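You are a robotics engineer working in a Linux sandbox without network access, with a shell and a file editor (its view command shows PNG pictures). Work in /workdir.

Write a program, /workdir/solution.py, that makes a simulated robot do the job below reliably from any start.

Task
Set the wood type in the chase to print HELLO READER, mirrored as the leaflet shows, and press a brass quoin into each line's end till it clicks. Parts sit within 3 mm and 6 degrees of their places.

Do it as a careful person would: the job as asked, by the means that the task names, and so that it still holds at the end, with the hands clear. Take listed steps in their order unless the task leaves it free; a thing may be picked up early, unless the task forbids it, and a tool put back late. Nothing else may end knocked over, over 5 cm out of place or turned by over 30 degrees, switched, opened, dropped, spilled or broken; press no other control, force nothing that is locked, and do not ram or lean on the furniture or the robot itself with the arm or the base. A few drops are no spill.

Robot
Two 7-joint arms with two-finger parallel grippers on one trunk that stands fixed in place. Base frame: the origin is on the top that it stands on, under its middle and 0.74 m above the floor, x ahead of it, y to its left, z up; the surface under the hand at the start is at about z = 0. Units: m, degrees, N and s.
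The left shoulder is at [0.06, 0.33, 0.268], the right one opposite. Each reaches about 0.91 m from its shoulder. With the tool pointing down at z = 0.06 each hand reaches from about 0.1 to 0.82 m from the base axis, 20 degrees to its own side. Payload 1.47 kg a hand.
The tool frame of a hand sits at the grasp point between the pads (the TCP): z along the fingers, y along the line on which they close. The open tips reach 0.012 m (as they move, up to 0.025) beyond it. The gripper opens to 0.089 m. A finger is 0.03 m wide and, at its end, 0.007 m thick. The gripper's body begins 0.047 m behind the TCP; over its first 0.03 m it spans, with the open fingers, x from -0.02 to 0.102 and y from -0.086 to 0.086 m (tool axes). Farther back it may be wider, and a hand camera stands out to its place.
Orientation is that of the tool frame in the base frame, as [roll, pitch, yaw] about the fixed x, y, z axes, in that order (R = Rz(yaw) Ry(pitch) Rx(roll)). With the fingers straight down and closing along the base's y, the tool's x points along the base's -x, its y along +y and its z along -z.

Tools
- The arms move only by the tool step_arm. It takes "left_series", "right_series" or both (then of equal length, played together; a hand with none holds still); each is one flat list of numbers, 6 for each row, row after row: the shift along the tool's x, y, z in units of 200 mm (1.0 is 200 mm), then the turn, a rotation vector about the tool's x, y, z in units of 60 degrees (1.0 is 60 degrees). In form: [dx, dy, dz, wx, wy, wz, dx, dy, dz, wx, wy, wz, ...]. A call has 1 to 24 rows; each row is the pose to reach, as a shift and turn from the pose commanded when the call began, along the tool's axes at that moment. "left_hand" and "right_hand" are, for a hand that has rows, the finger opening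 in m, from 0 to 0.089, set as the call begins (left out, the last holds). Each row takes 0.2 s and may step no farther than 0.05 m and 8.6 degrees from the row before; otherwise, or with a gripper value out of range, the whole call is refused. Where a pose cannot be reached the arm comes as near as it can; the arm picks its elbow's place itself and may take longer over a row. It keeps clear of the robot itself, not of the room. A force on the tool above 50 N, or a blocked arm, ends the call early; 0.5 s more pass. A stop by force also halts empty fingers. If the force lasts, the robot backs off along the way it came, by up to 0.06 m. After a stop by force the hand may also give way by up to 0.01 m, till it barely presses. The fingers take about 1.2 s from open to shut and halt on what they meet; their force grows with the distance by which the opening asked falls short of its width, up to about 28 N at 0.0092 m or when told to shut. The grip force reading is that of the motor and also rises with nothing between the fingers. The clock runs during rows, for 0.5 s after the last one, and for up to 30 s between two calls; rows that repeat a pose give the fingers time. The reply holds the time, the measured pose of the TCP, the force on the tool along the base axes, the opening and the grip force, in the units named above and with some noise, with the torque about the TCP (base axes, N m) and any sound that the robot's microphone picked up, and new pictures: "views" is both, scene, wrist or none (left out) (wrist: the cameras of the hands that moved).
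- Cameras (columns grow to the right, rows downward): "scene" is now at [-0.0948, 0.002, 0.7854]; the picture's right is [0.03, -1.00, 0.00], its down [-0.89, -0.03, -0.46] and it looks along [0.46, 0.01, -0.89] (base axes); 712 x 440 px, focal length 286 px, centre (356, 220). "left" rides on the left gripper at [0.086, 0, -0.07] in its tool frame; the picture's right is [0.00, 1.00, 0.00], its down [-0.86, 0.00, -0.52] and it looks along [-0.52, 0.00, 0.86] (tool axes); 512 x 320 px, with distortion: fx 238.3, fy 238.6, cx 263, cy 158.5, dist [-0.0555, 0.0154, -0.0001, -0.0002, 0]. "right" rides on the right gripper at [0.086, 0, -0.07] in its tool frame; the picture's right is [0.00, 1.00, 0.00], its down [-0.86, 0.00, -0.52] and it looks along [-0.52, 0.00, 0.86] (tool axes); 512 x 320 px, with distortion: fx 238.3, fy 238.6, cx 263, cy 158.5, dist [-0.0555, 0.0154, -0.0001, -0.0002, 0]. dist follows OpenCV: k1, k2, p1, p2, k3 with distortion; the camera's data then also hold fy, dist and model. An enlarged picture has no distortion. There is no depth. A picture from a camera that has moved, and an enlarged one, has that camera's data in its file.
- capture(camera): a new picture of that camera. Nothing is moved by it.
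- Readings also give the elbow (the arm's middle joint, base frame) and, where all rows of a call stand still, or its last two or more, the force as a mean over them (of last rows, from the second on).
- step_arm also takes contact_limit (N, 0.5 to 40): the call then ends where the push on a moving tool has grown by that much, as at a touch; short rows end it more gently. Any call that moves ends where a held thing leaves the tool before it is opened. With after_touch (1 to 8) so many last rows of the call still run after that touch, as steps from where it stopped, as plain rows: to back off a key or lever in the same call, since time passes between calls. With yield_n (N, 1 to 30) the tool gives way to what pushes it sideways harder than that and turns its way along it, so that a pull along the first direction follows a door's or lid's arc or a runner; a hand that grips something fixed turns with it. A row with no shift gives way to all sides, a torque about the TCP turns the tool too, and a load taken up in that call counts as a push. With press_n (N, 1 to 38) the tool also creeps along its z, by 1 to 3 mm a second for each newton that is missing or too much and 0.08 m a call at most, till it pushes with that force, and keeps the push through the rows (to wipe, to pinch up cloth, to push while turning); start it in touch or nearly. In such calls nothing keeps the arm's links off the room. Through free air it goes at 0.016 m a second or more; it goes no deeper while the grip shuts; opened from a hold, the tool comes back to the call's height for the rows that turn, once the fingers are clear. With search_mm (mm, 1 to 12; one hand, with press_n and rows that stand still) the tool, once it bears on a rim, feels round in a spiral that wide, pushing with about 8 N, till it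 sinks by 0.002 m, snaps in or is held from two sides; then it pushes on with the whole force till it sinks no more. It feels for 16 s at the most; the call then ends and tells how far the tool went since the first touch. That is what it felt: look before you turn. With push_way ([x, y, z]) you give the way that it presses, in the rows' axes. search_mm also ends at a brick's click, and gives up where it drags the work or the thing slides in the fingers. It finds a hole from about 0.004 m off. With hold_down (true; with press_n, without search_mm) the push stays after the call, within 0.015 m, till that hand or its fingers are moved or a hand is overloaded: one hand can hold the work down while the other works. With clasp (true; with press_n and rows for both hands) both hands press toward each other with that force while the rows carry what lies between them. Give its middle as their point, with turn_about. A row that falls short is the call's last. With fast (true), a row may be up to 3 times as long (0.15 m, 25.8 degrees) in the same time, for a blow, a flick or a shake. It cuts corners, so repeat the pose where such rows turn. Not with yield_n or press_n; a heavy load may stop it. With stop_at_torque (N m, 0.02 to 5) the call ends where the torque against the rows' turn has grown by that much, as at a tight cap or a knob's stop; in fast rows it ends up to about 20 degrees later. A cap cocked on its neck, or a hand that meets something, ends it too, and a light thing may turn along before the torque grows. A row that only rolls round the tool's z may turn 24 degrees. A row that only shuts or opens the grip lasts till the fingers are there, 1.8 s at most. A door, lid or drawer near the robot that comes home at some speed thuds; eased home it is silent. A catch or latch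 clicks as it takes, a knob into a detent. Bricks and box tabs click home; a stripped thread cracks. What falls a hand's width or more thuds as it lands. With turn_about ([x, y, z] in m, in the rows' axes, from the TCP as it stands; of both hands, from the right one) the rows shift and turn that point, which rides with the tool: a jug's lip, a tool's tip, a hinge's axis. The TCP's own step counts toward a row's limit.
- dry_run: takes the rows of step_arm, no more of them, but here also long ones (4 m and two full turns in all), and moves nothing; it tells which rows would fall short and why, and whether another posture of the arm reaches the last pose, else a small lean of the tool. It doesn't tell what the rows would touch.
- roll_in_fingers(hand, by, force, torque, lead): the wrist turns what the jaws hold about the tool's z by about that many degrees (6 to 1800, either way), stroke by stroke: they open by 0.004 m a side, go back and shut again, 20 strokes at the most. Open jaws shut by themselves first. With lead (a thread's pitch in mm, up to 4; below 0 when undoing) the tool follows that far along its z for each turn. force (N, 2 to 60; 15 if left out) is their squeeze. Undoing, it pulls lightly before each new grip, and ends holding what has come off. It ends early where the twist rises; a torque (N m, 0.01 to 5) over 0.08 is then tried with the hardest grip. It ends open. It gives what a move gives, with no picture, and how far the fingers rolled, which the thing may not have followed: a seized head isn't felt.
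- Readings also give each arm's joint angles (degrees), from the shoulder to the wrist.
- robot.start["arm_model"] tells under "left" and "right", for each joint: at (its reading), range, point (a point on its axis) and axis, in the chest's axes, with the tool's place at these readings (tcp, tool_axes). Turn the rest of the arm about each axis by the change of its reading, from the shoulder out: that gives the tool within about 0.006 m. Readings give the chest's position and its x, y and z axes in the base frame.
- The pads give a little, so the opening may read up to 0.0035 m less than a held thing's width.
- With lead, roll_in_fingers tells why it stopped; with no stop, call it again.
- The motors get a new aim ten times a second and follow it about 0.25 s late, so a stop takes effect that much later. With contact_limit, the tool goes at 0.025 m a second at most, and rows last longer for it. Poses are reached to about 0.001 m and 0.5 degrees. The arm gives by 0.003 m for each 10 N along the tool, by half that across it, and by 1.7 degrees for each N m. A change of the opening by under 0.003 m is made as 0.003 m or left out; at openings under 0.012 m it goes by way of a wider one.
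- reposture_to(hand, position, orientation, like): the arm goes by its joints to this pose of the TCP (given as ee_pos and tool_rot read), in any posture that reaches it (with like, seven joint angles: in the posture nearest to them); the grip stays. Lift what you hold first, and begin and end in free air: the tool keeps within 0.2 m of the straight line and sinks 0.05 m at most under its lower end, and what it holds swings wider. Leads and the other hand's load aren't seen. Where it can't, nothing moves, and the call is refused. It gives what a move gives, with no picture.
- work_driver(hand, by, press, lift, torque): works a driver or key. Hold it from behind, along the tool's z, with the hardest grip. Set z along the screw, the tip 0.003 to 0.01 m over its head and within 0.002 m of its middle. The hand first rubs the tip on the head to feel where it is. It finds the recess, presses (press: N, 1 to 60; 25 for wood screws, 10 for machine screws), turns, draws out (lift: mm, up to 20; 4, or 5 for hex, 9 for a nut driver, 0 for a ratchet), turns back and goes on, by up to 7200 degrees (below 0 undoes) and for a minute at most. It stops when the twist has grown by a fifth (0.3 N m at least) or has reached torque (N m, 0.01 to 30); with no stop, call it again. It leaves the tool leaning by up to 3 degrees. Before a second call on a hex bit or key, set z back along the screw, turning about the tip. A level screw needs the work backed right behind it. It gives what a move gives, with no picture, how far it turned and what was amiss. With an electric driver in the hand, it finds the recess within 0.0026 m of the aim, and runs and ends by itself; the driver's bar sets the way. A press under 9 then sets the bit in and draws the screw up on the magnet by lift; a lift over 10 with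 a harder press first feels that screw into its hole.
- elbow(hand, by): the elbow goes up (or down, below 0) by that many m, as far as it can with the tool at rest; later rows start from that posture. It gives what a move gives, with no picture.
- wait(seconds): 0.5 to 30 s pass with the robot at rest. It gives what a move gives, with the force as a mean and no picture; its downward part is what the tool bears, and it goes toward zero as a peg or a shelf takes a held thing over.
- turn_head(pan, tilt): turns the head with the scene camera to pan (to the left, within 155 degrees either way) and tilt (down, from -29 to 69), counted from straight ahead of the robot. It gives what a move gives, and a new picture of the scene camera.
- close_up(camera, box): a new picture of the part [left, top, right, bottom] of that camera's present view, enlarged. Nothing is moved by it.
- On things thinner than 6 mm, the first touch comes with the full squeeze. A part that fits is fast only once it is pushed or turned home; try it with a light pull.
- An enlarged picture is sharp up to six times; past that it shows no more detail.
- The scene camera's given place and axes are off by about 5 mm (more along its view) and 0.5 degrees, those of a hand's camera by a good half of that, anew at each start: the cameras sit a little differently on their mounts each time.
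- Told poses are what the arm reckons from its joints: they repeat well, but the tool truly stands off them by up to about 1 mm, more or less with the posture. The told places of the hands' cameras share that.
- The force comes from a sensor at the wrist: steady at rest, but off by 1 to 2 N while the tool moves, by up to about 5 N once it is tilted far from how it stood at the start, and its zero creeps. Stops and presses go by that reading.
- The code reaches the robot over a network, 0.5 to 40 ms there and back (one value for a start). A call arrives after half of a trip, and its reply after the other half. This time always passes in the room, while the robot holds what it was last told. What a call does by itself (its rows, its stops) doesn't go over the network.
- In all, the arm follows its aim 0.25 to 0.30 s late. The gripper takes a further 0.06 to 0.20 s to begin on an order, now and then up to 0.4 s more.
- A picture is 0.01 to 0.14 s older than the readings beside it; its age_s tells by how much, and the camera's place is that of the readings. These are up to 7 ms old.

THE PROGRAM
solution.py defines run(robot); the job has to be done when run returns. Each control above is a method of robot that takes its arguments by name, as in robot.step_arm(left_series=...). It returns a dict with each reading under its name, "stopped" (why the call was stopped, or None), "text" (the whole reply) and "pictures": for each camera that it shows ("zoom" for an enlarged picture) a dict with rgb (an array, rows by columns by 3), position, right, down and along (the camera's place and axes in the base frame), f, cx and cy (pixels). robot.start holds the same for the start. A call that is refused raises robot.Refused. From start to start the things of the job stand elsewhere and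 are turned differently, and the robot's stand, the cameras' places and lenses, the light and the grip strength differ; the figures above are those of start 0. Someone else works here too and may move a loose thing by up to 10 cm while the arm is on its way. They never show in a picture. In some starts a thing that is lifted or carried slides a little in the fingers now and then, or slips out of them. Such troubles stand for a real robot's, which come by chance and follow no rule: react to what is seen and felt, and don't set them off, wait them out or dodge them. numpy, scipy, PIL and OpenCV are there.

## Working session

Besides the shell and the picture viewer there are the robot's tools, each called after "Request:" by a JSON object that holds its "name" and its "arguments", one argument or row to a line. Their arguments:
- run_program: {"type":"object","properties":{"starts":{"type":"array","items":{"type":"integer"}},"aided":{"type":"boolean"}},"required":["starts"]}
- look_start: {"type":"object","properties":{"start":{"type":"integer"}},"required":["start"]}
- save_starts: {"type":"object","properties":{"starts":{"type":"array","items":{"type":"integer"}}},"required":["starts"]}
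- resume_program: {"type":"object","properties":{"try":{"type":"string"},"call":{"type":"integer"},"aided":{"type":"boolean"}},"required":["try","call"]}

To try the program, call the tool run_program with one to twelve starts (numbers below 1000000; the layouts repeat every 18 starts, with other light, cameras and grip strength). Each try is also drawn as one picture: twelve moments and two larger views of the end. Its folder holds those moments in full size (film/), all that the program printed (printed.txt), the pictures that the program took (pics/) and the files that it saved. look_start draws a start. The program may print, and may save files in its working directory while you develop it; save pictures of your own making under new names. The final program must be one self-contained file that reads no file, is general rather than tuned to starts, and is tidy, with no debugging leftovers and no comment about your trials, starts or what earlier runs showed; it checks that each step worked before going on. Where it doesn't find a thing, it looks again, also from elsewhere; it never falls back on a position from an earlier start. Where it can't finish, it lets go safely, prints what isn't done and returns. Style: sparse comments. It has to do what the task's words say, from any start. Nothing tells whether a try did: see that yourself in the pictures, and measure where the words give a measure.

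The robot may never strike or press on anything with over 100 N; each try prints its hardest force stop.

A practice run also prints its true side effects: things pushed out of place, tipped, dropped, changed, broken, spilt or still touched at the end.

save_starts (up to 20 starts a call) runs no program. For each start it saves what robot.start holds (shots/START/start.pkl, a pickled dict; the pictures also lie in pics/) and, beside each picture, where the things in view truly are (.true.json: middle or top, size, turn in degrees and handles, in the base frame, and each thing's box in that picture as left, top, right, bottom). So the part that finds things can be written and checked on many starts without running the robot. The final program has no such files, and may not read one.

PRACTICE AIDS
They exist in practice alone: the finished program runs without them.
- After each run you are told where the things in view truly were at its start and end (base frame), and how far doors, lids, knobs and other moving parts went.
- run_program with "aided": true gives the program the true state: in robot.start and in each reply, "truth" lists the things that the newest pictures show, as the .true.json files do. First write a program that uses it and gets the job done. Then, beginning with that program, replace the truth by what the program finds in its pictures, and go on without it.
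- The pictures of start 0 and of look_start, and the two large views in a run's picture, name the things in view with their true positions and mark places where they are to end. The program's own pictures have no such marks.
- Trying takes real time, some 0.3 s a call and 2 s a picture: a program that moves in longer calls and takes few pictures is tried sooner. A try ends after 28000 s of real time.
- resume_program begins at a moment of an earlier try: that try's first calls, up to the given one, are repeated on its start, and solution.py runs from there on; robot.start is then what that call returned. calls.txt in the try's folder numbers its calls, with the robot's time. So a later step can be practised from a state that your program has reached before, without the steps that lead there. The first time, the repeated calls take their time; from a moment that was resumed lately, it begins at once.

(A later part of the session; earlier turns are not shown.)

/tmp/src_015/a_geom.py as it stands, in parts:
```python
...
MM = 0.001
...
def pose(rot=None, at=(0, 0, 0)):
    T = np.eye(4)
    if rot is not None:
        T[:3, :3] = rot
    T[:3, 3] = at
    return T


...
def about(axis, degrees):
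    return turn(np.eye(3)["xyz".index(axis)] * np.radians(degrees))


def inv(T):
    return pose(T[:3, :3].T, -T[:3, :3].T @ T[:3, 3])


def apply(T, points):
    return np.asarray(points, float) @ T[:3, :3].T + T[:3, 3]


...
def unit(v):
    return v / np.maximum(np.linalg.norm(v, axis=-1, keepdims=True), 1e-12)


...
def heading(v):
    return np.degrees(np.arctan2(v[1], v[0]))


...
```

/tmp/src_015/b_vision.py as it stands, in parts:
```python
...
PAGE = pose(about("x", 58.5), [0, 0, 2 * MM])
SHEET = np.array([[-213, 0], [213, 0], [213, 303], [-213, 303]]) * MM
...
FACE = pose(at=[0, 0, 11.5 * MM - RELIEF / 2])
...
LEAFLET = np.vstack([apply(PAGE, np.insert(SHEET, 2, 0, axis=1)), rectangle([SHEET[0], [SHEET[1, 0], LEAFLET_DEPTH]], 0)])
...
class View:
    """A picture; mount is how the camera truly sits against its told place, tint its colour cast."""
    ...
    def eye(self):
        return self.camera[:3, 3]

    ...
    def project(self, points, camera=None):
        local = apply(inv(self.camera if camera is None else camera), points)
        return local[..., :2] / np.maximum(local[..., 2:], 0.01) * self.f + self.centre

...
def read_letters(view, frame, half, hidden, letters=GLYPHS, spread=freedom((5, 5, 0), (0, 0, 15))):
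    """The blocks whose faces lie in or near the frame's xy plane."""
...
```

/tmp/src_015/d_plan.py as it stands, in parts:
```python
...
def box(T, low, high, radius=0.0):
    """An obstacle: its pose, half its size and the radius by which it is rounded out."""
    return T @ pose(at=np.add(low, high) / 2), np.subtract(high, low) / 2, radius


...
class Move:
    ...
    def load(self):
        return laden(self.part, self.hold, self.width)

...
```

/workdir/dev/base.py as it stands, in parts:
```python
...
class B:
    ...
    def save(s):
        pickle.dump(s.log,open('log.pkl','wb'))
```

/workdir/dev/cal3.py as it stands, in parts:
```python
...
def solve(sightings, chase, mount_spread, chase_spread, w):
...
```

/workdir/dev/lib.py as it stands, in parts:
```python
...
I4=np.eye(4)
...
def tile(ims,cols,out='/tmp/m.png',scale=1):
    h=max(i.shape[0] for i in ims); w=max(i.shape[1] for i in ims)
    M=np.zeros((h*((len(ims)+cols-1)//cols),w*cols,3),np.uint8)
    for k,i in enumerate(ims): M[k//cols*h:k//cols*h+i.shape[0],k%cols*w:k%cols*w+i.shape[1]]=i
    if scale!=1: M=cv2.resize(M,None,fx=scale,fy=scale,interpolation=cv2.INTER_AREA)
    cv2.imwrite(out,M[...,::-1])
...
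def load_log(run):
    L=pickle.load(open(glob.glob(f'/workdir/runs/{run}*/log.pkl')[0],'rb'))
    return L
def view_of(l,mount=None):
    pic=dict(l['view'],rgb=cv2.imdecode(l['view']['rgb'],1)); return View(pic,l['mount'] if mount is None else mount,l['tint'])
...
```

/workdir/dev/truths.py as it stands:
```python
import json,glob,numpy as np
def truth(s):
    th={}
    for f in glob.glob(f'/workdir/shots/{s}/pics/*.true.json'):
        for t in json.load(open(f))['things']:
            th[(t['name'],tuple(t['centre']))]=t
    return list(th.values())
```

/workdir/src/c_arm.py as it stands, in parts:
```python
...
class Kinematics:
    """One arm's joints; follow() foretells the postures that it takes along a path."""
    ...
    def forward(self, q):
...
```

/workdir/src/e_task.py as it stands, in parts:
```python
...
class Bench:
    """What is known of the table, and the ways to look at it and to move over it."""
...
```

```bash
cd /workdir; grep -n -E "SABOTAGE|TUMBLED|TROUBLE|tracked|MOVE|STOP" runs/016_start114/trace.txt | cut -c1-150 | tail -48
```

```text
176:[399 p67 t343] SABOTAGE the L of HELLO hover (340.4 125.4 86.9 y84.4)
177:[401 p67 t346] TROUBLE let fall
190:[426 p77 t368] TUMBLED L (337.8 125.0 26.8 y-96.7) [ 0.  -5.8  8.2] 1.371
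191:[427 p77 t368] MOVE the L of HELLO right staging (329.6 126.0 56.5 y-6.7) lean 10 0.032 [  0.  -23.9  19.5]
194:[431 p78 t374] tracked [ 0.2  0.  -0. ] 0.377 0.992
199:[444 p78 t387] MOVE the L of HELLO right direct (119.2 106.0 36.5 y-10.5) lean 0 0.042 [-8.2  0.  25. ]
210:[466 p81 t407] MOVE the L of HELLO right direct (198.5 128.8 36.5 y83.3) lean 0 0.042 [-8.3  0.  25. ]
216:[477 p82 t417] SABOTAGE the L of HELLO type (345.4 84.6 86.2 y9.2)
217:[479 p82 t419] TROUBLE let fall
230:[506 p92 t444] TUMBLED L (336.8 64.7 43.8 y-153.7) [-0.  -0.1 10. ] 1.316
231:[506 p92 t444] MOVE the L of HELLO right direct (344.2 68.3 68.8 y-153.7) lean -0 0.042 [-8.3  0.  25. ]
234:[517 p93 t459] tracked [-0.3 -0.1  0. ] 0.007 0.968
243:[543 p95 t482] MOVE the O of HELLO right direct (407.6 131.1 36.5 y-79.0) lean 0 0.036 [ 5.8  0.  25. ]
249:[557 p96 t496] SABOTAGE the O of HELLO hover (345.8 163.8 91.6 y87.7)
250:[559 p96 t498] TROUBLE let fall
263:[582 p106 t520] TUMBLED O (343.3 156.2 25.6 y89.7) [-0.2 -3.9  9.2] 1.371
264:[583 p106 t520] MOVE the O of HELLO right staging (332.0 156.2 52.1 y90.3) lean -0 0.042 [-0.7  0.  28.8]
267:[587 p107 t527] tracked [-0.2 -0.1 -0. ] 0.580 0.992
272:[600 p107 t540] MOVE the O of HELLO right direct (436.6 83.9 36.5 y90.4) lean 0 0.042 [-5.8  0.  25. ]
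291:[631 p111 t566] MOVE the quoin of HELLO right staging (399.9 -62.8 29.7 y-100.7) lean -20 0.042 [-21.7  -0.   12.4]
298:[649 p112 t585] MOVE the quoin of HELLO right direct (463.7 38.5 37.5 y-70.5) lean 0 0.042 [-10.   -0.   27.5]
304:[661 p113 t596] SABOTAGE the quoin of HELLO hover (336.5 198.4 80.7 y-96.5)
305:[663 p113 t599] TROUBLE let fall
318:[684 p123 t616] TUMBLED quoin (355.2 199.7 29.1 y65.9) [ 0.  0. 10.] 0.821
319:[684 p123 t616] MOVE the quoin of HELLO right direct (351.1 190.5 56.6 y-114.1) lean -0 0.042 [-10.    0.   27.5]
322:[688 p124 t622] tracked [0.1 0.2 0. ] 0.003 0.708
335:[719 p125 t650] MOVE the R of READER right direct (183.2 212.8 36.5 y75.5) lean 0 0.042 [-6.2  0.  25. ]
341:[730 p126 t662] SABOTAGE the R of READER chase (371.9 107.2 91.2 y-174.0)
342:[732 p126 t664] TROUBLE let fall
347:[734 p128 t666] MOVE the R of READER right direct (412.9 141.1 36.5 y-128.8) lean 0 0.042 [-6.2 -0.  25. ]
350:[737 p129 t669] MOVE the R of READER right direct (411.9 76.5 36.5 y-128.9) lean 0 0.042 [-6.2 -0.  25. ]
353:[739 p130 t671] MOVE the R of READER right direct (411.5 49.6 36.5 y51.1) lean 0 0.042 [-6.2  0.  25. ]
360:[748 p133 t684] TROUBLE the fingers met something
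361:[748 p133 t684] MOVE the R of READER right direct (410.6 48.3 36.5 y-129.4) lean 0 0.042 [-6.2  0.  25. ]
372:[771 p136 t709] MOVE the E of READER left direct (527.7 392.1 36.5 y120.8) lean 0 0.042 [-7.5  0.  25. ]
379:[794 p137 t733] SABOTAGE the E of READER type (353.2 133.1 88.9 y175.3)
380:[796 p137 t736] TROUBLE let fall
460:[942 p191 t871] MOVE the E of READER left staging (341.2 -39.8 30.2 y-115.9) lean -28 0.042 [-19.6   0.   11.5]
464:[949 p192 t881] tracked [0.  1.3 0.2] 0.068 0.753
469:[963 p192 t895] MOVE the E of READER left direct (352.9 -26.2 36.5 y-146.0) lean -0 0.042 [-7.5  0.  25. ]
480:[982 p195 t914] MOVE the A of READER left direct (193.4 -73.5 36.5 y-18.9) lean 0 0.042 [-4.4  0.  25. ]
486:[994 p196 t926] SABOTAGE the A of READER hover (287.7 112.8 81.9 y-86.0)
487:[996 p196 t928] TROUBLE let fall
500:[1020 p206 t949] TUMBLED A (286.3 107.2 25.3 y-90.2) [-0.1 -5.   8.7] 1.182
589:[1161 p268 t1089] TROUBLE none can be reached
690:[1328 p340 t1253] TROUBLE none can be reached
791:[1496 p412 t1416] TROUBLE none can be reached
792:[1496 p412 t1416] STOPPED the A of READER could not be set
```

```bash
cd /workdir; grep -n -v -E "^\S+ \S+ \S+ scan" runs/016_start29/trace.txt | cut -c1-190 | head -90; grep -n -E "scan.*O0" runs/016_start29/trace.txt | cut -c1-200 | head -5
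```

```text
1:[7 p0 t9]   travel l 26 [  9. -31.   8.  80.   1. 119.  17.] [-0. -0. -0.  0.  0. -0.  0.] 
2:[12 p0 t16]   travel r 26 [ -7. -33.  14.  80.   7. 120.   9.] [-1. -0.  0.  0.  1. -0. -0.] 
3:[17 p4 t17] chase scene [0.73, 0.26, 0.18, 0.29] (275.8 -109.5 0.0 y-44.6) 0.714
4:[25 p4 t17] leaflet (90.0 210.0 0.0 y0.0) 1.2310001
5:[25 p4 t17] clutter scene (648.5 -346.5 0.0 y45.0) [ 31.8  29.7 190. ]
6:[25 p4 t17] clutter scene (732.5 -576.0 0.0 y45.0) [ 28.6  66.8 190. ]
7:[25 p4 t17] clutter scene (560.8 -441.7 0.0 y45.0) [48.8 90.2 28. ]
8:[25 p4 t17] clutter scene (788.2 -669.2 0.0 y72.1) [63.7 32.3 28. ]
9:[25 p4 t17] clutter right (503.0 -423.0 0.0 y90.0) [57. 27. 28.]
10:[36 p4 t35]   travel l 33 [  59.   11.    6.  124.   -1.   45. -160.] [ 3. -0. -3. -0.  1.  0. -0.] 
11:[38 p5 t35] calibration view left (267.7 -101.6 110.4 y135.4) (280.3 -115.8 -2.7 y-44.9) 0.878
12:[45 p5 t45]   travel l 39 [ 74.  15.   2. 101. -22.  79. 128.] [-2.  0.  2. -0. -1.  0.  0.] 
13:[47 p6 t45] calibration view left (263.6 -121.5 215.9 y45.4) (279.0 -113.3 -3.0 y-45.0) 0.776
14:[50 p6 t49]   travel l 14 [ 56.  15.   8. 119.  -3.  46.  21.] [ 1. -0. -2.  0.  1. -0. -1.] 
15:[51 p7 t49] calibration view left (283.8 -117.3 110.4 y-44.6) (280.2 -113.1 -2.5 y-45.0) 0.799
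16:[51 p7 t49] mount left (280.1 -114.3 0.0 y-44.9) [ 0.3  0.8 -2.5] [ 1.3  3.4 -0.5] 0.181
17:[55 p7 t54]   travel l 16 [ 41. -30.  -4.  80. -10. 120.  31.] [-1. -0.  1.  0.  0.  0. -0.] 
18:[58 p7 t57]   travel r 13 [  7. -25.  37. 158.  22.  44.  71.] [-1. -0.  1. -0.  0.  0. -0.] 
19:[59 p8 t57] calibration view right (287.4 -122.4 109.8 y-44.9) (281.6 -114.8 -0.7 y-44.8) 0.695
20:[66 p8 t64]   travel r 26 [ 40. -21.   7. 159.   4.  42. -91.] [-1.  0.  1. -0.  0.  0. -1.] 
21:[67 p9 t64] calibration view right (272.9 -106.3 109.8 y135.1) (278.6 -115.4 -0.3 y-44.9) 0.817
22:[75 p9 t75]   travel r 41 [-31. -35.  70. 141.  32.  73. 160.] [ 0.  1. -0. -0. -1. -0.  0.] 
23:[76 p10 t75] calibration view right (283.9 -111.0 138.3 y-144.9) (280.2 -116.2 -0.9 y-44.8) 0.817
24:[76 p10 t75] mount right (280.1 -115.1 0.0 y-44.8) [1.1 1.8 0.2] [3.6 0.2 0.3] 0.262
25:[80 p10 t80]   travel r 21 [ 19. -31.   4.  80.  -3. 119.  22.] [ 1. -0. -0. -0. -1.  0.  0.] 
26:[82 p11 t80] scene mount (280.1 -110.4 -9.5 y-44.8) 0.891 [ 1.2 -0.7 -3.9] [4.8 3.8 2.4]
27:[90 p11 t80] leaflet (90.0 210.0 0.0 y0.0) 1.2488649
28:[90 p11 t80] clutter scene (659.0 -358.5 0.0 y45.0) [ 32.9  32.9 190. ]
29:[90 p11 t80] clutter scene (717.5 -427.5 0.0 y76.0) [ 22.9  30.2 190. ]
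30:[90 p11 t80] clutter scene (742.7 -589.8 0.0 y46.3) [ 29.3  69.2 190. ]
31:[90 p11 t80] clutter scene (568.3 -452.2 0.0 y45.0) [48.8 90.2 28. ]
32:[90 p11 t80] clutter scene (800.2 -683.6 0.0 y71.6) [63.1 32.3 28. ]
33:[90 p11 t80] clutter right (503.0 -424.5 0.0 y90.0) [55.5 27.  28. ]
34:[90 p11 t80] missing Counter({'E': 3, 'L': 2, 'quoin': 2, 'R': 2, 'H': 1, 'O': 1, 'A': 1, 'D': 1}) None
55:[117 p31 t80] parts E0.98(355,4) R0.98(594,-204) F0.98(437,-362) q0.88(356,-324) A0.98(202,-343) D0.97(187,41) B0.96(118,-45) P0.97(169,92) H0.97(268,54) O0.95(-117,17) L0.98(386,-229) L0
56:[117 p31 t80] MOVE the H of HELLO right direct (271.2 58.1 36.5 y48.4) lean 0 0.042 [-5.  0. 25.]
57:[119 p31 t101]   travel r 15 [ 34.   8.  27. 134.  -6.  39.  17.] [-1.  0.  0. -0. -0. -0.  0.] 
58:[120 p32 t101] hover H0.925(268.4,53.3,11.5)
59:[120 p32 t101]   off 1.214 0.003 12.000
60:[123 p32 t106] grip 30.000 24.300 [0.2 0.1 0.2] 0.026
61:[129 p32 t111]   travel r 15 [  25.  -11.   13.  153.    5.   38. -106.] [-1. -0.  1. -0. -0.  0.  0.] 
62:[129 p32 t111] SABOTAGE the H of HELLO type (332.5 -116.6 96.3 y141.1)
63:[131 p32 t113] TROUBLE let fall
64:[131 p32 t113] missing Counter({'H': 1}) [ 0.3 -0.1  0.1]
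65:[133 p32 t115]   travel r 5 [  28.  -24.    5.  133.   17.   76. -114.] [-1.  0.  1. -0.  0.  0.  0.] 
68:[136 p34 t118]   travel r 5 [ 26. -22.  30. 154.  -6.  46. -83.] [-1. -0.  1.  0.  0. -0. -0.] 
69:[137 p35 t118] examine right 141.149 [ 322.1 -122. ] [ 316.4 -117.6   35. ]
70:[144 p36 t127]   travel r 40 [ -3. -54.  44. 170.  54.  52. 127.] [ 0.  0. -0.  0.  0. -0. -0.] 
71:[144 p37 t127] examine right 231.149 [ 316.4 -117.6] [ 317.7 -131.1   35. ]
72:[146 p38 t131]   travel r 13 [ -6. -13.  28. 145.  23.  57.  45.] [-1. -0.  1.  0.  1. -0. -0.] 
73:[147 p39 t131] examine right 321.149 [ 317.7 -131.1] [ 329.3 -129.4   35. ]
74:[149 p40 t135]   travel r 13 [  5.   2.  36. 130.  -4.  63.  -7.] [-1.  1.  1. -1. -0.  1.  0.] 
75:[150 p41 t135] examine right 411.149 [ 323.5 -123.8] [ 327.4 -117.8   35. ]
76:[152 p42 t135] TUMBLED H (323.2 -123.8 25.6 y154.0) [ 0.  -5.3 -8.5] 0.801
77:[155 p42 t135] MOVE the H of HELLO left staging (317.5 -135.8 48.0 y63.7) lean 45 0.038 [  0.  -23.2 -12. ]
78:[160 p42 t143]   travel r 13 [-10. -33.  14.  80.   8. 120.   8.] [ 0. -0. -0.  0.  0. -0. -0.] 
79:[164 p42 t148]   travel l 17 [ 61.  61.  31.  58. -48. 108. 153.] [-2.  1.  4. -0. -3.  1.  1.] 
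80:[165 p43 t148] hover 
81:[165 p43 t148] tracked [0.2 1.2 1.1] 1.013 0.869
82:[165 p43 t148]   off 1.600 1.013 2.370
83:[168 p43 t153] grip 25.900 26.300 [ 0.7 -0.1 -1.1] 1.207
84:[174 p43 t157]   travel l 11 [  2.  23.  47. 125. -22.  37. 157.] [ 2. -1. -2.  1.  2. -1. -1.] 
85:[176 p43 t159] set down (386.3 -51.6 16.6 y-175.9) 0.330 [-0.3 -0.1  0.3]
86:[180 p43 t162] MOVE the H of HELLO left staging (387.2 -63.0 30.2 y-85.9) lean -28 0.038 [  0.  -15.2  11.5]
87:[183 p43 t167]   STOP stopped in row 10 (left hand): the arm was blocked (forearm on something outside); the commanded pose is now the measured one [-0.1 -0.1  0.1]
88:[183 p43 t167]   travel l 26 [ -9.  31.  58. 118. -20.  46.  98.] [  29.   28.    1.  -40.  -33.   53. -100.] stopped in row 10 (left hand): the arm was blocked (forearm on something outs
89:[183 p43 t167] TROUBLE stopped on the way: stopped in row 10 (left hand): the arm was blocked (forearm on something outside); the commanded pose is now the measured one
90:[185 p43 t167] MOVE the H of HELLO left staging (387.2 -63.0 30.2 y-85.9) lean -28 0.038 [  0.  -15.2  11.5]
91:[188 p43 t171]   STOP stopped in row 4 (left hand): the arm was blocked (forearm on something outside); the commanded pose is now the measured one [-0.2 -0.5  0.2]
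92:[188 p43 t171]   travel l 18 [ -6.  33.  57. 114. -19.  51.  84.] [ 27.  25.   2. -35. -33.  47. -86.] stopped in row 4 (left hand): the arm was blocked (forearm on something outside); th
93:[188 p43 t171] TROUBLE stopped on the way: stopped in row 4 (left hand): the arm was blocked (forearm on something outside); the commanded pose is now the measured one
94:[190 p43 t171] MOVE the H of HELLO left staging (387.2 -63.0 30.2 y-85.9) lean -28 0.038 [  0.  -15.2  11.5]
95:[194 p43 t177]   travel l 16 [ 22.  57.  55.  79. -49.  97.  -3.] [-0.  1.  1. -0. -1.  1.  0.] 
96:[195 p44 t177] hover 
97:[195 p44 t177] tracked [ 0.3  0.  -3.4] 0.058 0.955
98:[195 p44 t177]   off 3.454 0.058 3.557
99:[198 p44 t181] grip 25.900 24.800 [ 0.2 -0.3 -0.8] 0.638
100:[205 p44 t186]   STOP stopped in row 9 (left hand): the arm was blocked (forearm on something outside); the commanded pose is now the measured one [ 0.1 -0.2 -0.4]
101:[205 p44 t186]   travel l 23 [ -5.  43.  64. 110. -44.  63.  27.] [ 44.  -4. -27.  -1. -29.  23. 122.] stopped in row 9 (left hand): the arm was blocked (forearm on something outside); t
102:[205 p44 t186] TROUBLE stopped on the way: stopped in row 9 (left hand): the arm was blocked (forearm on something outside); the commanded pose is now the measured one
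103:[210 p44 t189]   STOP stopped in row 3 (left hand): the arm was blocked (forearm on something outside); the commanded pose is now the measured one [ 0.  -0.1 -0.2]
104:[210 p44 t189]   travel l 18 [ -6.  42.  65. 112. -44.  60.  29.] [ 45.  -2. -27.  -3. -29.  26. 120.] stopped in row 3 (left hand): the arm was blocked (forearm on something outside); t
105:[210 p44 t189] TROUBLE stopped on the way: stopped in row 3 (left hand): the arm was blocked (forearm on something outside); the commanded pose is now the measured one
106:[220 p44 t195]   travel l 17 [ 40.  40.  37. 109. -72.  86. 149.] [-0. -0.  0.  0. -0. -0.  0.] 
107:[223 p44 t197] set down (386.0 -52.1 13.3 y-56.0) -0.178 [ 0.  -0.4  0.2]
108:[226 p44 t200] MOVE the H of HELLO left direct (383.2 -48.0 36.5 y-56.0) lean 0 0.042 [-5.  0. 25.]
109:[230 p44 t205]   travel l 16 [-10.  36.  65. 118. -42.  53.  22.] [-0. -1. -0.  0.  1. -1. -1.] 
110:[230 p45 t205] hover H0.976(383.8,-50.2,11.5)
111:[230 p45 t205]   off 2.782 179.584 12.000
112:[230 p45 t205] MOVE the H of HELLO left direct (386.6 -54.4 36.5 y-56.4) lean 0 0.042 [-5.  0. 25.]
43:[107 p20 t80] scan left O0.95(-117,17) patches 
```

```bash
cd /workdir; sed -n '379,470p' runs/016_start114/trace.txt | grep -v -E "travel|scan" | cut -c1-150; sed -n '343,360p' runs/016_start114/trace.txt | cut -c1-150
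```

```text
[794 p137 t733] SABOTAGE the E of READER type (353.2 133.1 88.9 y175.3)
[796 p137 t736] TROUBLE let fall
[796 p137 t736] missing Counter({'E': 1}) [0.4 0.1 0.1]
[820 p154 t755] examine left 0.021 [353.4 133.2] None
[823 p156 t758] examine left 90.021 [353.4 133.2] None
[824 p158 t760] examine left 90.426 [342.9  92.1] None
[832 p160 t769] examine left 180.426 [342.9  92.1] [364.4 149.   35. ]
[833 p162 t771] examine left 180.774 [343.1 175. ] None
[837 p164 t774] examine left 270.774 [343.1 175. ] None
[858 p169 t793] DRY right hand would fall short: row 2 (row 2: the arm would meet the other arm; short by 0.135 m and 0.0 degrees; no clear posture re
[942 p191 t871] MOVE the E of READER left staging (341.2 -39.8 30.2 y-115.9) lean -28 0.042 [-19.6   0.   11.5]
[949 p192 t881] hover 
[949 p192 t881] tracked [0.  1.3 0.2] 0.068 0.753
[949 p192 t881]   off 1.285 0.068 3.557
[952 p192 t885] grip 29.900 24.000 [-0.2  0.   0.2] 0.362
[961 p192 t892] set down (346.7 -30.4 14.0 y-146.0) 1.222 [-0.9  0.1  0.5]
[963 p192 t895] MOVE the E of READER left direct (352.9 -26.2 36.5 y-146.0) lean -0 0.042 [-7.5  0.  25. ]
[732 p126 t664] missing Counter({'R': 1}) [0.4 0.1 0.1]
[733 p126 t666]   travel r 5 [  26.   19.   32.   88.    2.   85. -129.] [ 0. -0. -1.  0.  0. -0. -0.] 
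[733 p127 t666] scan right  patches (407,144)
[734 p128 t666] scan right R0.96(417,146) R0.97(428,204) q0.85(485,131) patches 
[734 p128 t666] MOVE the R of READER right direct (412.9 141.1 36.5 y-128.8) lean 0 0.042 [-6.2 -0.  25. ]
[736 p128 t669]   travel r 7 [  28.   36.   30.   97.  -21.   53. -165.] [-1.  0.  1.  0. -1.  0.  1.] 
[737 p129 t669] hover R0.960(415.8,81.3,11.5) q0.564(485.8,131.2,8.0)
[737 p129 t669] MOVE the R of READER right direct (411.9 76.5 36.5 y-128.9) lean 0 0.042 [-6.2 -0.  25. ]
[738 p129 t671]   travel r 2 [  20.   27.   32.  111.  -19.   48. -169.] [ 0.  0. -0. -0.  0. -0. -0.] 
[739 p130 t671] hover R0.963(415.4,54.4,11.5)
[739 p130 t671] MOVE the R of READER right direct (411.5 49.6 36.5 y51.1) lean 0 0.042 [-6.2  0.  25. ]
[743 p130 t678]   travel r 26 [ 44.  20.   3. 116.  -2.  44.  -3.] [ 0. -0. -0.  0.  1.  0. -0.] 
[744 p131 t678] hover R0.959(414.7,53.1,11.5)
[744 p131 t678]   off 1.493 0.016 0.981
[746 p131 t681] grip 42.500 0.000 [ 0.8 -0.5  0.6] 5.123
[748 p131 t684]   travel r 3 [45. 39.  3. 79. -3. 77. -2.] [ 0. -0. -0.  0.  0. -0.  0.] 
[748 p132 t684] examine right 51.101 [414.7  53.1] None
[748 p133 t684] TROUBLE the fingers met something
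```

```bash
cd /workdir; grep -n -E "O of HELLO|DRY|TROUBLE" runs/016_start29/trace.txt | cut -c1-330 | tail -12; tail -12 runs/016_start29/trace.txt | cut -c1-150
```

```text
93:[188 p43 t171] TROUBLE stopped on the way: stopped in row 4 (left hand): the arm was blocked (forearm on something outside); the commanded pose is now the measured one
102:[205 p44 t186] TROUBLE stopped on the way: stopped in row 9 (left hand): the arm was blocked (forearm on something outside); the commanded pose is now the measured one
105:[210 p44 t189] TROUBLE stopped on the way: stopped in row 3 (left hand): the arm was blocked (forearm on something outside); the commanded pose is now the measured one
119:[238 p48 t212] TROUBLE the fingers met something
130:[256 p53 t234] TROUBLE the grip missed
152:[294 p58 t268] TROUBLE let fall
185:[368 p72 t341] TROUBLE let fall
226:[458 p87 t428] TROUBLE let fall
259:[545 p101 t490] TROUBLE none can be reached
260:[558 p101 t490] TROUBLE none can be reached
261:[577 p101 t490] TROUBLE none can be reached
262:[577 p101 t490] STOPPED the O of HELLO could not be set
[517 p99 t482]   travel r 12 [ 28. -10.  21. 156.   7.  33. -91.] [-1.  0.  1. -0. -0.  0. -0.] 
[518 p100 t482] held [-0.6 -1.4  0. ] 0.000 0.789
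[518 p100 t482] slot [ 0.  -0.   0.1] 0.981 1.386
[521 p100 t485] insert [0. 0. 0.] -0.400 [ 0.  -0.6  1.1] True
[523 p100 t487] slide [1.7 0.1 0.6] [-2.2  2.5  1. ] False
[526 p101 t490] placed the L of HELLO (0.5 0.1 0.0 y-0.2) 0.987
[545 p101 t490] TROUBLE none can be reached
[558 p101 t490] TROUBLE none can be reached
[577 p101 t490] TROUBLE none can be reached
[577 p101 t490] STOPPED the O of HELLO could not be set
[598 p101 t524]   travel r 20 [-13. -34.  15.  81.  10. 120.   6.] [-1.  0.  0. -0.  0.  0. -0.] 
[599 p101 t525] END
```

View /workdir/runs/016_start29/film.png

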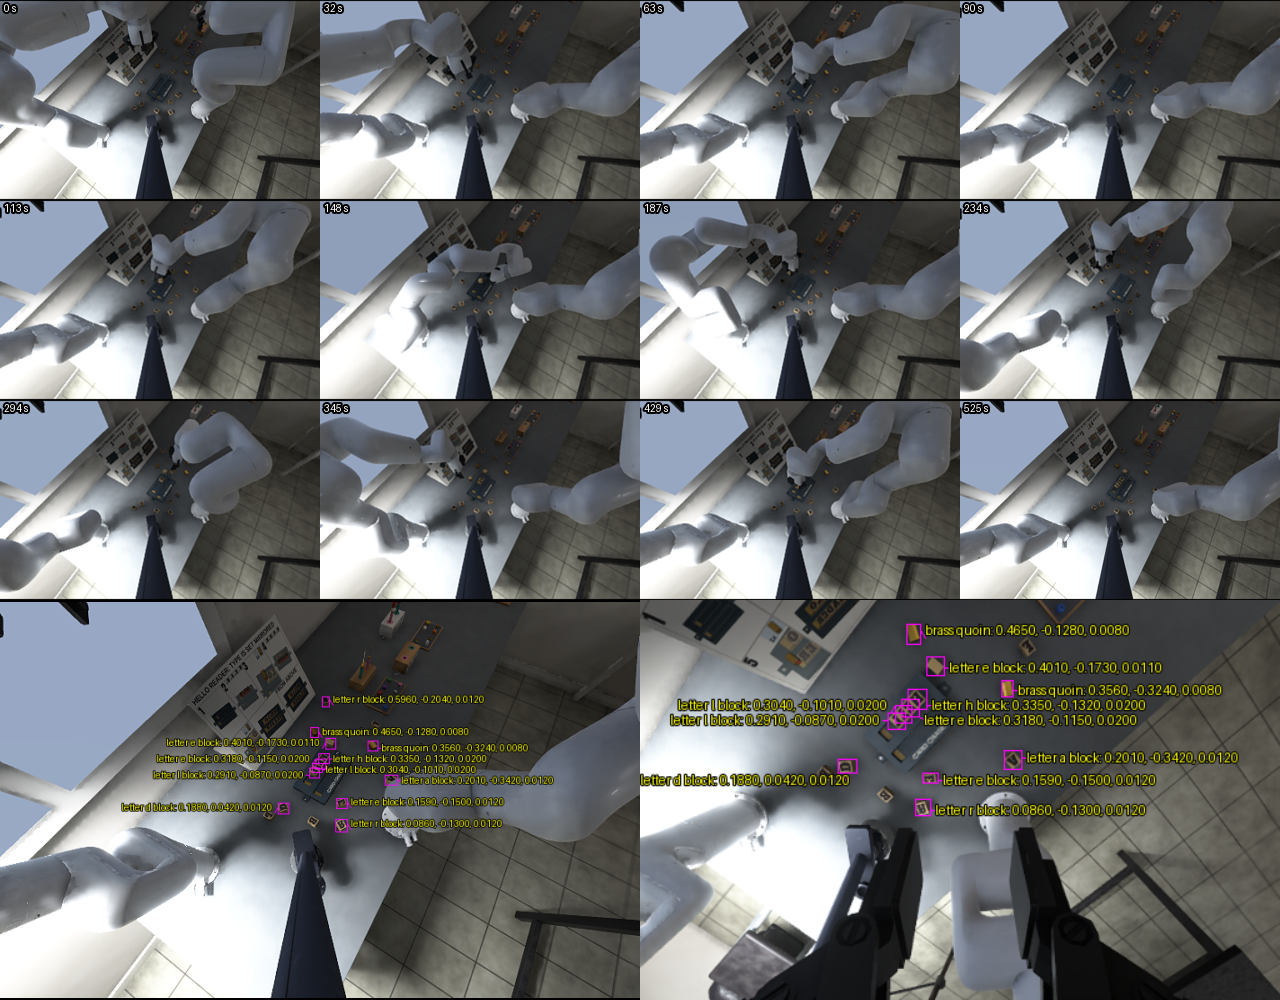

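```bash
cd /workdir/dev; cat plan_test.py; cat > fa.py <<'E'
from lib import *
st=pickle.load(open('/workdir/shots/11/start.pkl','rb'))
K=Kinematics(st,'left')
chase=pose(about('z',-44.8),[.2801,-.1151,0]); leaf=chase@pose(at=[.09,.21,0])
print(apply(leaf,LEAFLET)*1000)
B=box(leaf @ PAGE, (*SHEET[0], -0.12), (*SHEET[2], 0), 8 * MM)
for q in ([-9,31,58,118,-20,46,98],[-6,33,57,114,-19,51,84],[-5,43,64,110,-44,63,27],[-6,42,65,112,-44,60,29],[-10,36,65,118,-42,53,22],[2,23,47,125,-22,37,157],[22,57,55,79,-49,97,-3]):
    T,P,A=K.forward(np.radians(q)); print(q,(P[[2,3,4,5,6]]*1000).round().tolist(),(T[:3,3]*1000).round())
    for a,b in ((2,3),(3,4),(4,6)):
        pts=P[a]+np.linspace(0,1,30)[:,None]*(P[b]-P[a]); bey=np.abs(apply(inv(B[0]),pts))-B[1]; d=np.linalg.norm(np.maximum(bey,0),axis=1)
        print('   ',a,b,round(d.min()*1000),d.argmin(),end='')
    print()
L=load_log('016_start29'); l=L[19]; v=view_of(l)
b=Bench.__new__(Bench)
for p in read_letters(v,pose(at=[-.117,.017,11.5*MM])@FACE,0.06,np.zeros(v.rgb.shape[:2],bool)): print(p.kind,p.at,heading(p.T[:3,0]),p.score)
E
python fa.py; grep -o "parts E.*" ../runs/016_start29/trace.txt
```

```text
from mock import *
import sys
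OYAW=float(os.environ.get('OYAW',0))
def true_parts(s):
    out=[]
    for t in truth(s):
        n=t['name'].split()
        if 'block' in n: out.append(Part(n[1].upper(),SHAPES[n[1].upper()].resting(about('z',t['yaw']),t['centre']),1,0.0003))
        if 'quoin' in n:
            foot=about('z',t['yaw'])[:,0]; out.append(Part(QUOIN,SHAPES[QUOIN].resting(np.array([UP,np.cross(-foot,UP),-foot]).T,t['centre']),1,0.0003))
    if s==11 and not any(p.kind=='O' for p in out): out.append(Part('O',SHAPES['O'].resting(about('z',OYAW),(-0.116,0.019)),1,0.0003))
    return out
class Mock(Job):
    def find_chase(s):
        views={'scene':View(s.body.robot.start['pictures']['scene'],I4)}; v=views['scene']
        s.chase,q=max([fit_outline(v,CHASE_OUTLINE,T,ON_TABLE,(8,5,3)) for T in chase_guesses(v)],key=lambda f:f[1]); return views
    def calibrate(s,hand):
        s.use(hand); middle=apply(s.chase,UP*RIM); n=[]
        for goal in s.calibration_poses(hand):
            if len(n)<3 and s.travel(hand,goal,hand_balls(OPEN),opening=OPEN): n.append(round(yaw_of(goal)))
        s.note.append('%s%s'%(hand[0],n))
    def settle_in(s):
        s.eyes.look=lambda *a: View(s.body.robot.start['pictures']['scene'],I4); Job.settle_in(s)
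    def search(s,point=None):
        if s.truth: s.parts,s.truth=s.truth,None
    def approach(s,move):
        s.use(move.hand); s.body.robot.width=move.width
        if not s.travel(move.hand,move.pick@HOVER,hand_balls(move.opening),[move.pick],move.part,move.opening): s.failures+=[(move.hand,move.pick)]*2; s.note.append('NOWAY'); return False
        s.note.append('%s%s%s'%(move.part.kind[0],move.hand[0],'' if move.rolled is None else '*%.0f'%np.degrees(np.arcsin(move.pick[2,0])))+('' if move.opening-move.width>0.01 else 'n'))
        return True
    def sight(s,move,place): return s.chase
    def check_place(s,hand,place): place.part=Part(place.kind,s.chase@place.T)
    def proofread(s,row):
        line=apply(s.chase,rectangle(SLOTS[row],0.03)); hand=s.hands_for(line.mean(0))[0]
        if not any(s.aim(hand,line.mean(0),[y],(15,0),0.26) for y in yaw_of(s.body.tool(hand))+np.array([0,90,180,270])): s.note.append('NOPROOF')
        return []
    def advance(s,place):
        if not any(p.kind==place.kind for p in s.parts): place.part=Part(place.kind,s.chase@place.T); s.note.append('-'); return
        t=time.time(); Job.advance(s,place)
        if time.time()-t>5: s.note.append('(%.0fs)'%(time.time()-t))
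if __name__=='__main__':
  for s in map(int,sys.argv[1:]) if len(sys.argv)>1 else range(18):
    r=Robot(s); j=Mock(r); j.truth=true_parts(s); j.note=[]; t=time.time()
    try: j.do(); j.use(None)
    except Trouble as e: j.note.append('TROUBLE %s'%e)
    print(s,' '.join(j.note),'| %.0fs calls %d sim %.0f'%(time.time()-t,r.calls,r.st['time_s']),flush=True)
[[ 340.8   120.58    2.  ]
 [ 643.07 -179.59    2.  ]
 [ 754.63  -67.26  260.35]
 [ 452.35  232.92  260.35]
 [ 340.8   120.58    0.  ]
 [ 643.07 -179.59    0.  ]
 [ 779.07  -42.65    0.  ]
 [ 476.79  257.53    0.  ]]
[-9, 31, 58, 118, -20, 46, 98] [[209.0, 354.0, 519.0], [239.0, 313.0, 505.0], [389.0, 46.0, 333.0], [389.0, 46.0, 333.0], [415.0, -33.0, 242.0]] [394. -54.  95.]
    2 3 334 29    3 4 189 29    4 6 174 29
[-6, 33, 57, 114, -19, 51, 84] [[219.0, 347.0, 514.0], [247.0, 305.0, 498.0], [397.0, 31.0, 339.0], [397.0, 31.0, 339.0], [417.0, -46.0, 244.0]] [388. -63.  98.]
    2 3 322 29    3 4 197 29    4 6 182 29
[-5, 43, 64, 110, -44, 63, 27] [[259.0, 347.0, 482.0], [280.0, 302.0, 467.0], [388.0, -3.0, 330.0], [388.0, -3.0, 330.0], [397.0, -69.0, 227.0]] [390. -57.  78.]
    2 3 278 29    3 4 199 16    4 6 198 29
[-6, 42, 65, 112, -44, 60, 29] [[255.0, 351.0, 486.0], [276.0, 305.0, 471.0], [380.0, -0.0, 331.0], [380.0, -0.0, 331.0], [389.0, -71.0, 230.0]] [383. -65.  81.]
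    2 3 284 29    3 4 203 16    4 6 206 29
[-10, 36, 65, 118, -42, 53, 22] [[230.0, 360.0, 505.0], [255.0, 316.0, 492.0], [369.0, 24.0, 333.0], [369.0, 24.0, 333.0], [385.0, -50.0, 236.0]] [386. -51.  87.]
    2 3 315 29    3 4 207 20    4 6 199 29
[2, 23, 47, 125, -22, 37, 157] [[174.0, 326.0, 538.0], [206.0, 286.0, 524.0], [350.0, 44.0, 315.0], [350.0, 44.0, 315.0], [384.0, -33.0, 224.0]] [384. -46.  75.]
    2 3 365 29    3 4 205 29    4 6 183 29
[22, 57, 55, 79, -49, 97, -3] [[288.0, 238.0, 428.0], [287.0, 192.0, 402.0], [391.0, -134.0, 325.0], [391.0, -134.0, 325.0], [397.0, -154.0, 203.0]] [390. -82.  72.]
    2 3 222 29    3 4 218 4    4 6 238 29
O [-0.12  0.02  0.01] 46.36879151439885 0.9529875195710957
parts E0.98(355,4) R0.98(594,-204) F0.98(437,-362) q0.88(356,-324) A0.98(202,-343) D0.97(187,41) B0.96(118,-45) P0.97(169,92) H0.97(268,54) O0.95(-117,17) L0.98(386,-229) L0.98(506,-279) q0.91(464,-128) E0.97(194,-212) R0.97(85,-131) E0.97(158,-151) 307
```

```bash
cd /workdir; ls runs/016_start29/film runs/016_start29/pics | head -30; python - <<'E'
from PIL import Image
import glob
f=sorted(glob.glob('/workdir/runs/016_start29/film/*.png'))
ims=[Image.open(f[i]) for i in (3,5,6,9)]
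w,h=ims[0].size
W=Image.new('RGB',(2*w,2*h))
for k,im in enumerate(ims): W.paste(im,(k%2*w,k//2*h))
W.save('/tmp/f29.png')
E
```

```text
runs/016_start29/film:
00_0s.png
01_32s.png
02_63s.png
03_90s.png
04_113s.png
05_148s.png
06_187s.png
07_234s.png
08_294s.png
09_345s.png
10_429s.png
11_525s.png

runs/016_start29/pics:
000_left.json
000_left.png
000_right.json
000_right.png
000_scene.json
000_scene.png
012_zoom.json
012_zoom.png
013_zoom.json
013_zoom.png
014_zoom.json
014_zoom.png
015_zoom.json
015_zoom.png
021_zoom.json
```

View /tmp/f29.png

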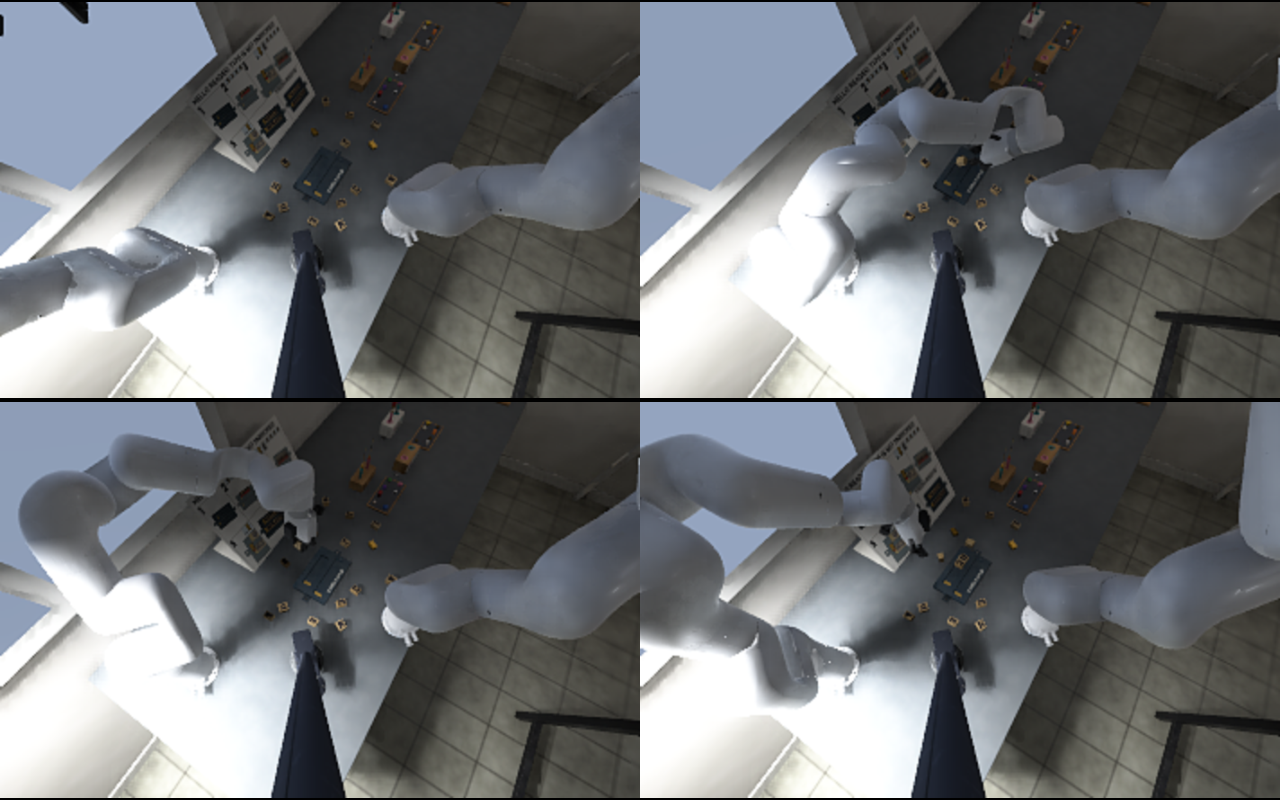

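```bash
cd /workdir/dev; cat > fa.py <<'E'
from lib import *
st=pickle.load(open('/workdir/shots/11/start.pkl','rb'))
K=Kinematics(st,'left')
chase=pose(about('z',-44.8),[.2801,-.1151,0]); leaf=chase@pose(at=[.09,.21,0])
T,P,A=K.forward(np.zeros(7)); print((P*1000).round(),A.round(2),T[:3,3])
for q in ([-9,31,58,118,-20,46,98],[-6,33,57,114,-19,51,84],[-5,43,64,110,-44,63,27],[-6,42,65,112,-44,60,29],[-10,36,65,118,-42,53,22],[2,23,47,125,-22,37,157],[22,57,55,79,-49,97,-3]):
    T,P,A=K.forward(np.radians(q))
    d=(P[3]-P[4])@A[4]
    print(q,round(d,3),[ (apply(inv(chase),P[4]+A[4]*d*s)*1000).round().tolist() for s in (1,0.8,0.6,0)], (apply(inv(chase),P[3])*1000).round())
v=View(st['pictures']['scene'],I4)
E
python fa.py
```

```text
[[  60.  330.  268.]
 [  60.  330.  268.]
 [  60.  330.  561.]
 [ 112.  330.  561.]
 [  35.  330.  904.]
 [  35.  330.  904.]
 [ -41.  330. 1001.]] [[ 0.  0. -1.]
 [ 0.  1.  0.]
 [ 0.  0. -1.]
 [ 0.  1. -0.]
 [-0. -0. -1.]
 [ 0.  1. -0.]
 [-0. -0. -1.]] [-0.04  0.33  1.15]
[-9, 31, 58, 118, -20, 46, 98] 0.343 [[-275.0, 299.0, 554.0], [-227.0, 277.0, 510.0], [-180.0, 256.0, 465.0], [-36.0, 191.0, 333.0]] [-331.  275.  505.]
[-6, 33, 57, 114, -19, 51, 84] 0.343 [[-266.0, 299.0, 548.0], [-217.0, 277.0, 506.0], [-167.0, 254.0, 464.0], [-20.0, 185.0, 339.0]] [-320.  275.  498.]
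[-5, 43, 64, 110, -44, 63, 27] 0.343 [[-238.0, 325.0, 512.0], [-191.0, 291.0, 476.0], [-144.0, 257.0, 439.0], [-2.0, 156.0, 330.0]] [-294.  296.  467.]
[-6, 42, 65, 112, -44, 60, 29] 0.343 [[-242.0, 323.0, 516.0], [-196.0, 289.0, 479.0], [-149.0, 255.0, 442.0], [-10.0, 152.0, 331.0]] [-299.  295.  471.]
[-10, 36, 65, 118, -42, 53, 22] 0.343 [[-264.0, 313.0, 538.0], [-218.0, 283.0, 497.0], [-172.0, 252.0, 456.0], [-35.0, 162.0, 333.0]] [-321.  289.  492.]
[2, 23, 47, 125, -22, 37, 157] 0.343 [[-275.0, 245.0, 570.0], [-232.0, 228.0, 519.0], [-190.0, 211.0, 468.0], [-63.0, 162.0, 315.0]] [-336.  233.  524.]
[22, 57, 55, 79, -49, 97, -3] 0.343 [[-162.0, 257.0, 451.0], [-111.0, 218.0, 426.0], [-60.0, 180.0, 400.0], [92.0, 65.0, 325.0]] [-212.  223.  402.]
```

```bash
cd /workdir/dev; cat > wall.py <<'E'
from lib import *
ims=[]
for run,ch,lf in (('016_start29',pose(about('z',-44.8),[.2801,-.1151,0]),[.09,.21,0]),):
    L=load_log(run)
    for i in (0,1,2):
        v=view_of(L[i],I4); im=np.clip((v.rgb/255)**0.6*255,0,255).astype(np.uint8).copy()
        for y,col in ((0.35,(0,255,0)),(0.423,(255,0,0))):
            for z in (0,):
                p=v.project(apply(ch,[[x,y,z] for x in np.arange(-0.7,0.7,0.01)]))
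                for q in p: cv2.circle(im,tuple(q.round().astype(int)),1,col,-1)
        ims.append(im)
tile(ims[:2],2,'/tmp/w.png')
E
python wall.py
```

```text
(no output)
```

View /tmp/w.png

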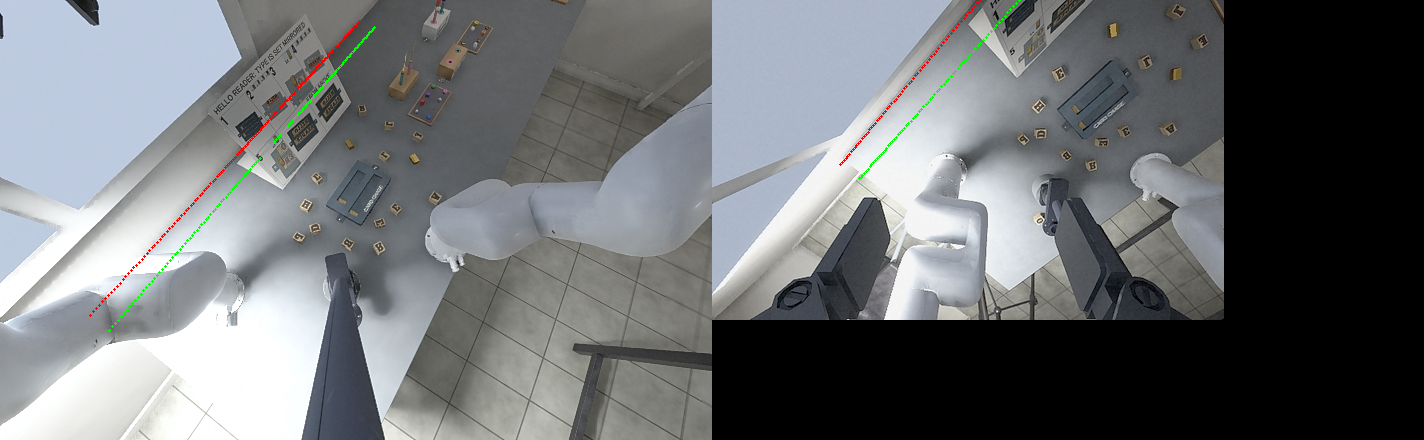

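```bash
cd /workdir/dev; cat > wall.py <<'E'
from lib import *
ch=pose(about('z',-44.8),[.2801,-.1151,0])
L=load_log('016_start29')
a,b=view_of(L[0],I4),view_of(L[1],I4)
def ray(v,p): return unit(np.r_[(np.array(p)-v.centre)/v.f,1]@v.camera[:3,:3].T)
def tri(*vp):
    A=[np.eye(3)-np.outer(ray(v,p),ray(v,p)) for v,p in vp]; X=np.linalg.solve(sum(A),sum(M@v.eye for M,(v,p) in zip(A,vp)))
    return apply(inv(ch),X)*1000,[v.project(X)-p for v,p in vp]
print(tri((a,(80,210)),(b,(130,136))))
ims=[cv2.resize(np.clip((v.rgb/255)**1.5*255,0,255).astype(np.uint8)[:320,:360],None,fx=2,fy=2,interpolation=cv2.INTER_CUBIC) for v in (a,b)]
tile(ims,2,'/tmp/w.png')
E
python wall.py; sed -n '108,132p' ../runs/016_start29/trace.txt | cut -c1-160
```

```text
(array([-458.53,  402.43,  261.53]), [array([-1.6 ,  0.27]), array([ 1.26, -0.55])])
[226 p44 t200] MOVE the H of HELLO left direct (383.2 -48.0 36.5 y-56.0) lean 0 0.042 [-5.  0. 25.]
[230 p44 t205]   travel l 16 [-10.  36.  65. 118. -42.  53.  22.] [-0. -1. -0.  0.  1. -1. -1.] 
[230 p45 t205] hover H0.976(383.8,-50.2,11.5)
[230 p45 t205]   off 2.782 179.584 12.000
[230 p45 t205] MOVE the H of HELLO left direct (386.6 -54.4 36.5 y-56.4) lean 0 0.042 [-5.  0. 25.]
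[231 p45 t206]   travel l 1 [ -9.  37.  64. 117. -42.  54.  22.] [-0. -0.  0.  0. -0. -0. -0.] 
[232 p46 t206] hover H0.978(383.9,-50.2,11.5)
[232 p46 t206]   off 0.062 0.178 12.000
[235 p46 t210] grip 42.000 0.200 [-0.2  0.2 -0.1] 22.334
[237 p46 t212]   travel l 3 [ 13.  47.  54.  86. -35.  82.  15.] [-0.  0.  0.  0. -0. -0.  0.] 
[238 p47 t212] examine left -56.800 [383.9 -50.2] None
[238 p48 t212] TROUBLE the fingers met something
[238 p48 t212] MOVE the H of HELLO right direct (386.6 -54.2 36.5 y-56.8) lean 0 0.042 [-4.9  0.  25. ]
[242 p48 t217]   travel l 16 [-21. -35.  17.  80.  13. 121.   2.] [-3. -0.  1. -1.  1.  1. -1.] 
[245 p48 t222]   travel r 14 [ -9.   8.  49. 136. -10.  38. 104.] [-3.  0.  3. -0. -1.  0.  1.] 
[246 p49 t222] hover H0.956(383.9,-50.6,11.5) q0.450(359.2,-0.6,10.0)
[246 p49 t222]   off 0.513 0.388 12.000
[249 p49 t226] grip 19.900 0.100 [ 0.2 -0.3  0.5] 0.542
[252 p49 t230]   travel r 3 [-19.   3.  48. 135.  18.  45.  72.] [-1.  0.  1. -0. -0.  0.  0.] 
[252 p50 t230] examine right -56.301 [383.9 -50.6] [467.7 -63.1  15. ]
[255 p51 t234]   travel r 14 [-18.   8.  60. 130. -10.  46.  14.] [ 2. -1. -2.  0.  1. -0. -0.] 
[256 p52 t234] examine right 33.699 [383.9 -50.6] [463.9 -63.2  15. ]
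[256 p53 t234] TROUBLE the grip missed
[256 p53 t234] missing Counter({'H': 1}) [ 0.4 -0.1  0. ]
[257 p53 t236]   travel r 4 [-15. -23.  51. 132.  22.  50. -10.] [-2. -1.  2. -0.  1.  1. -1.] 
```

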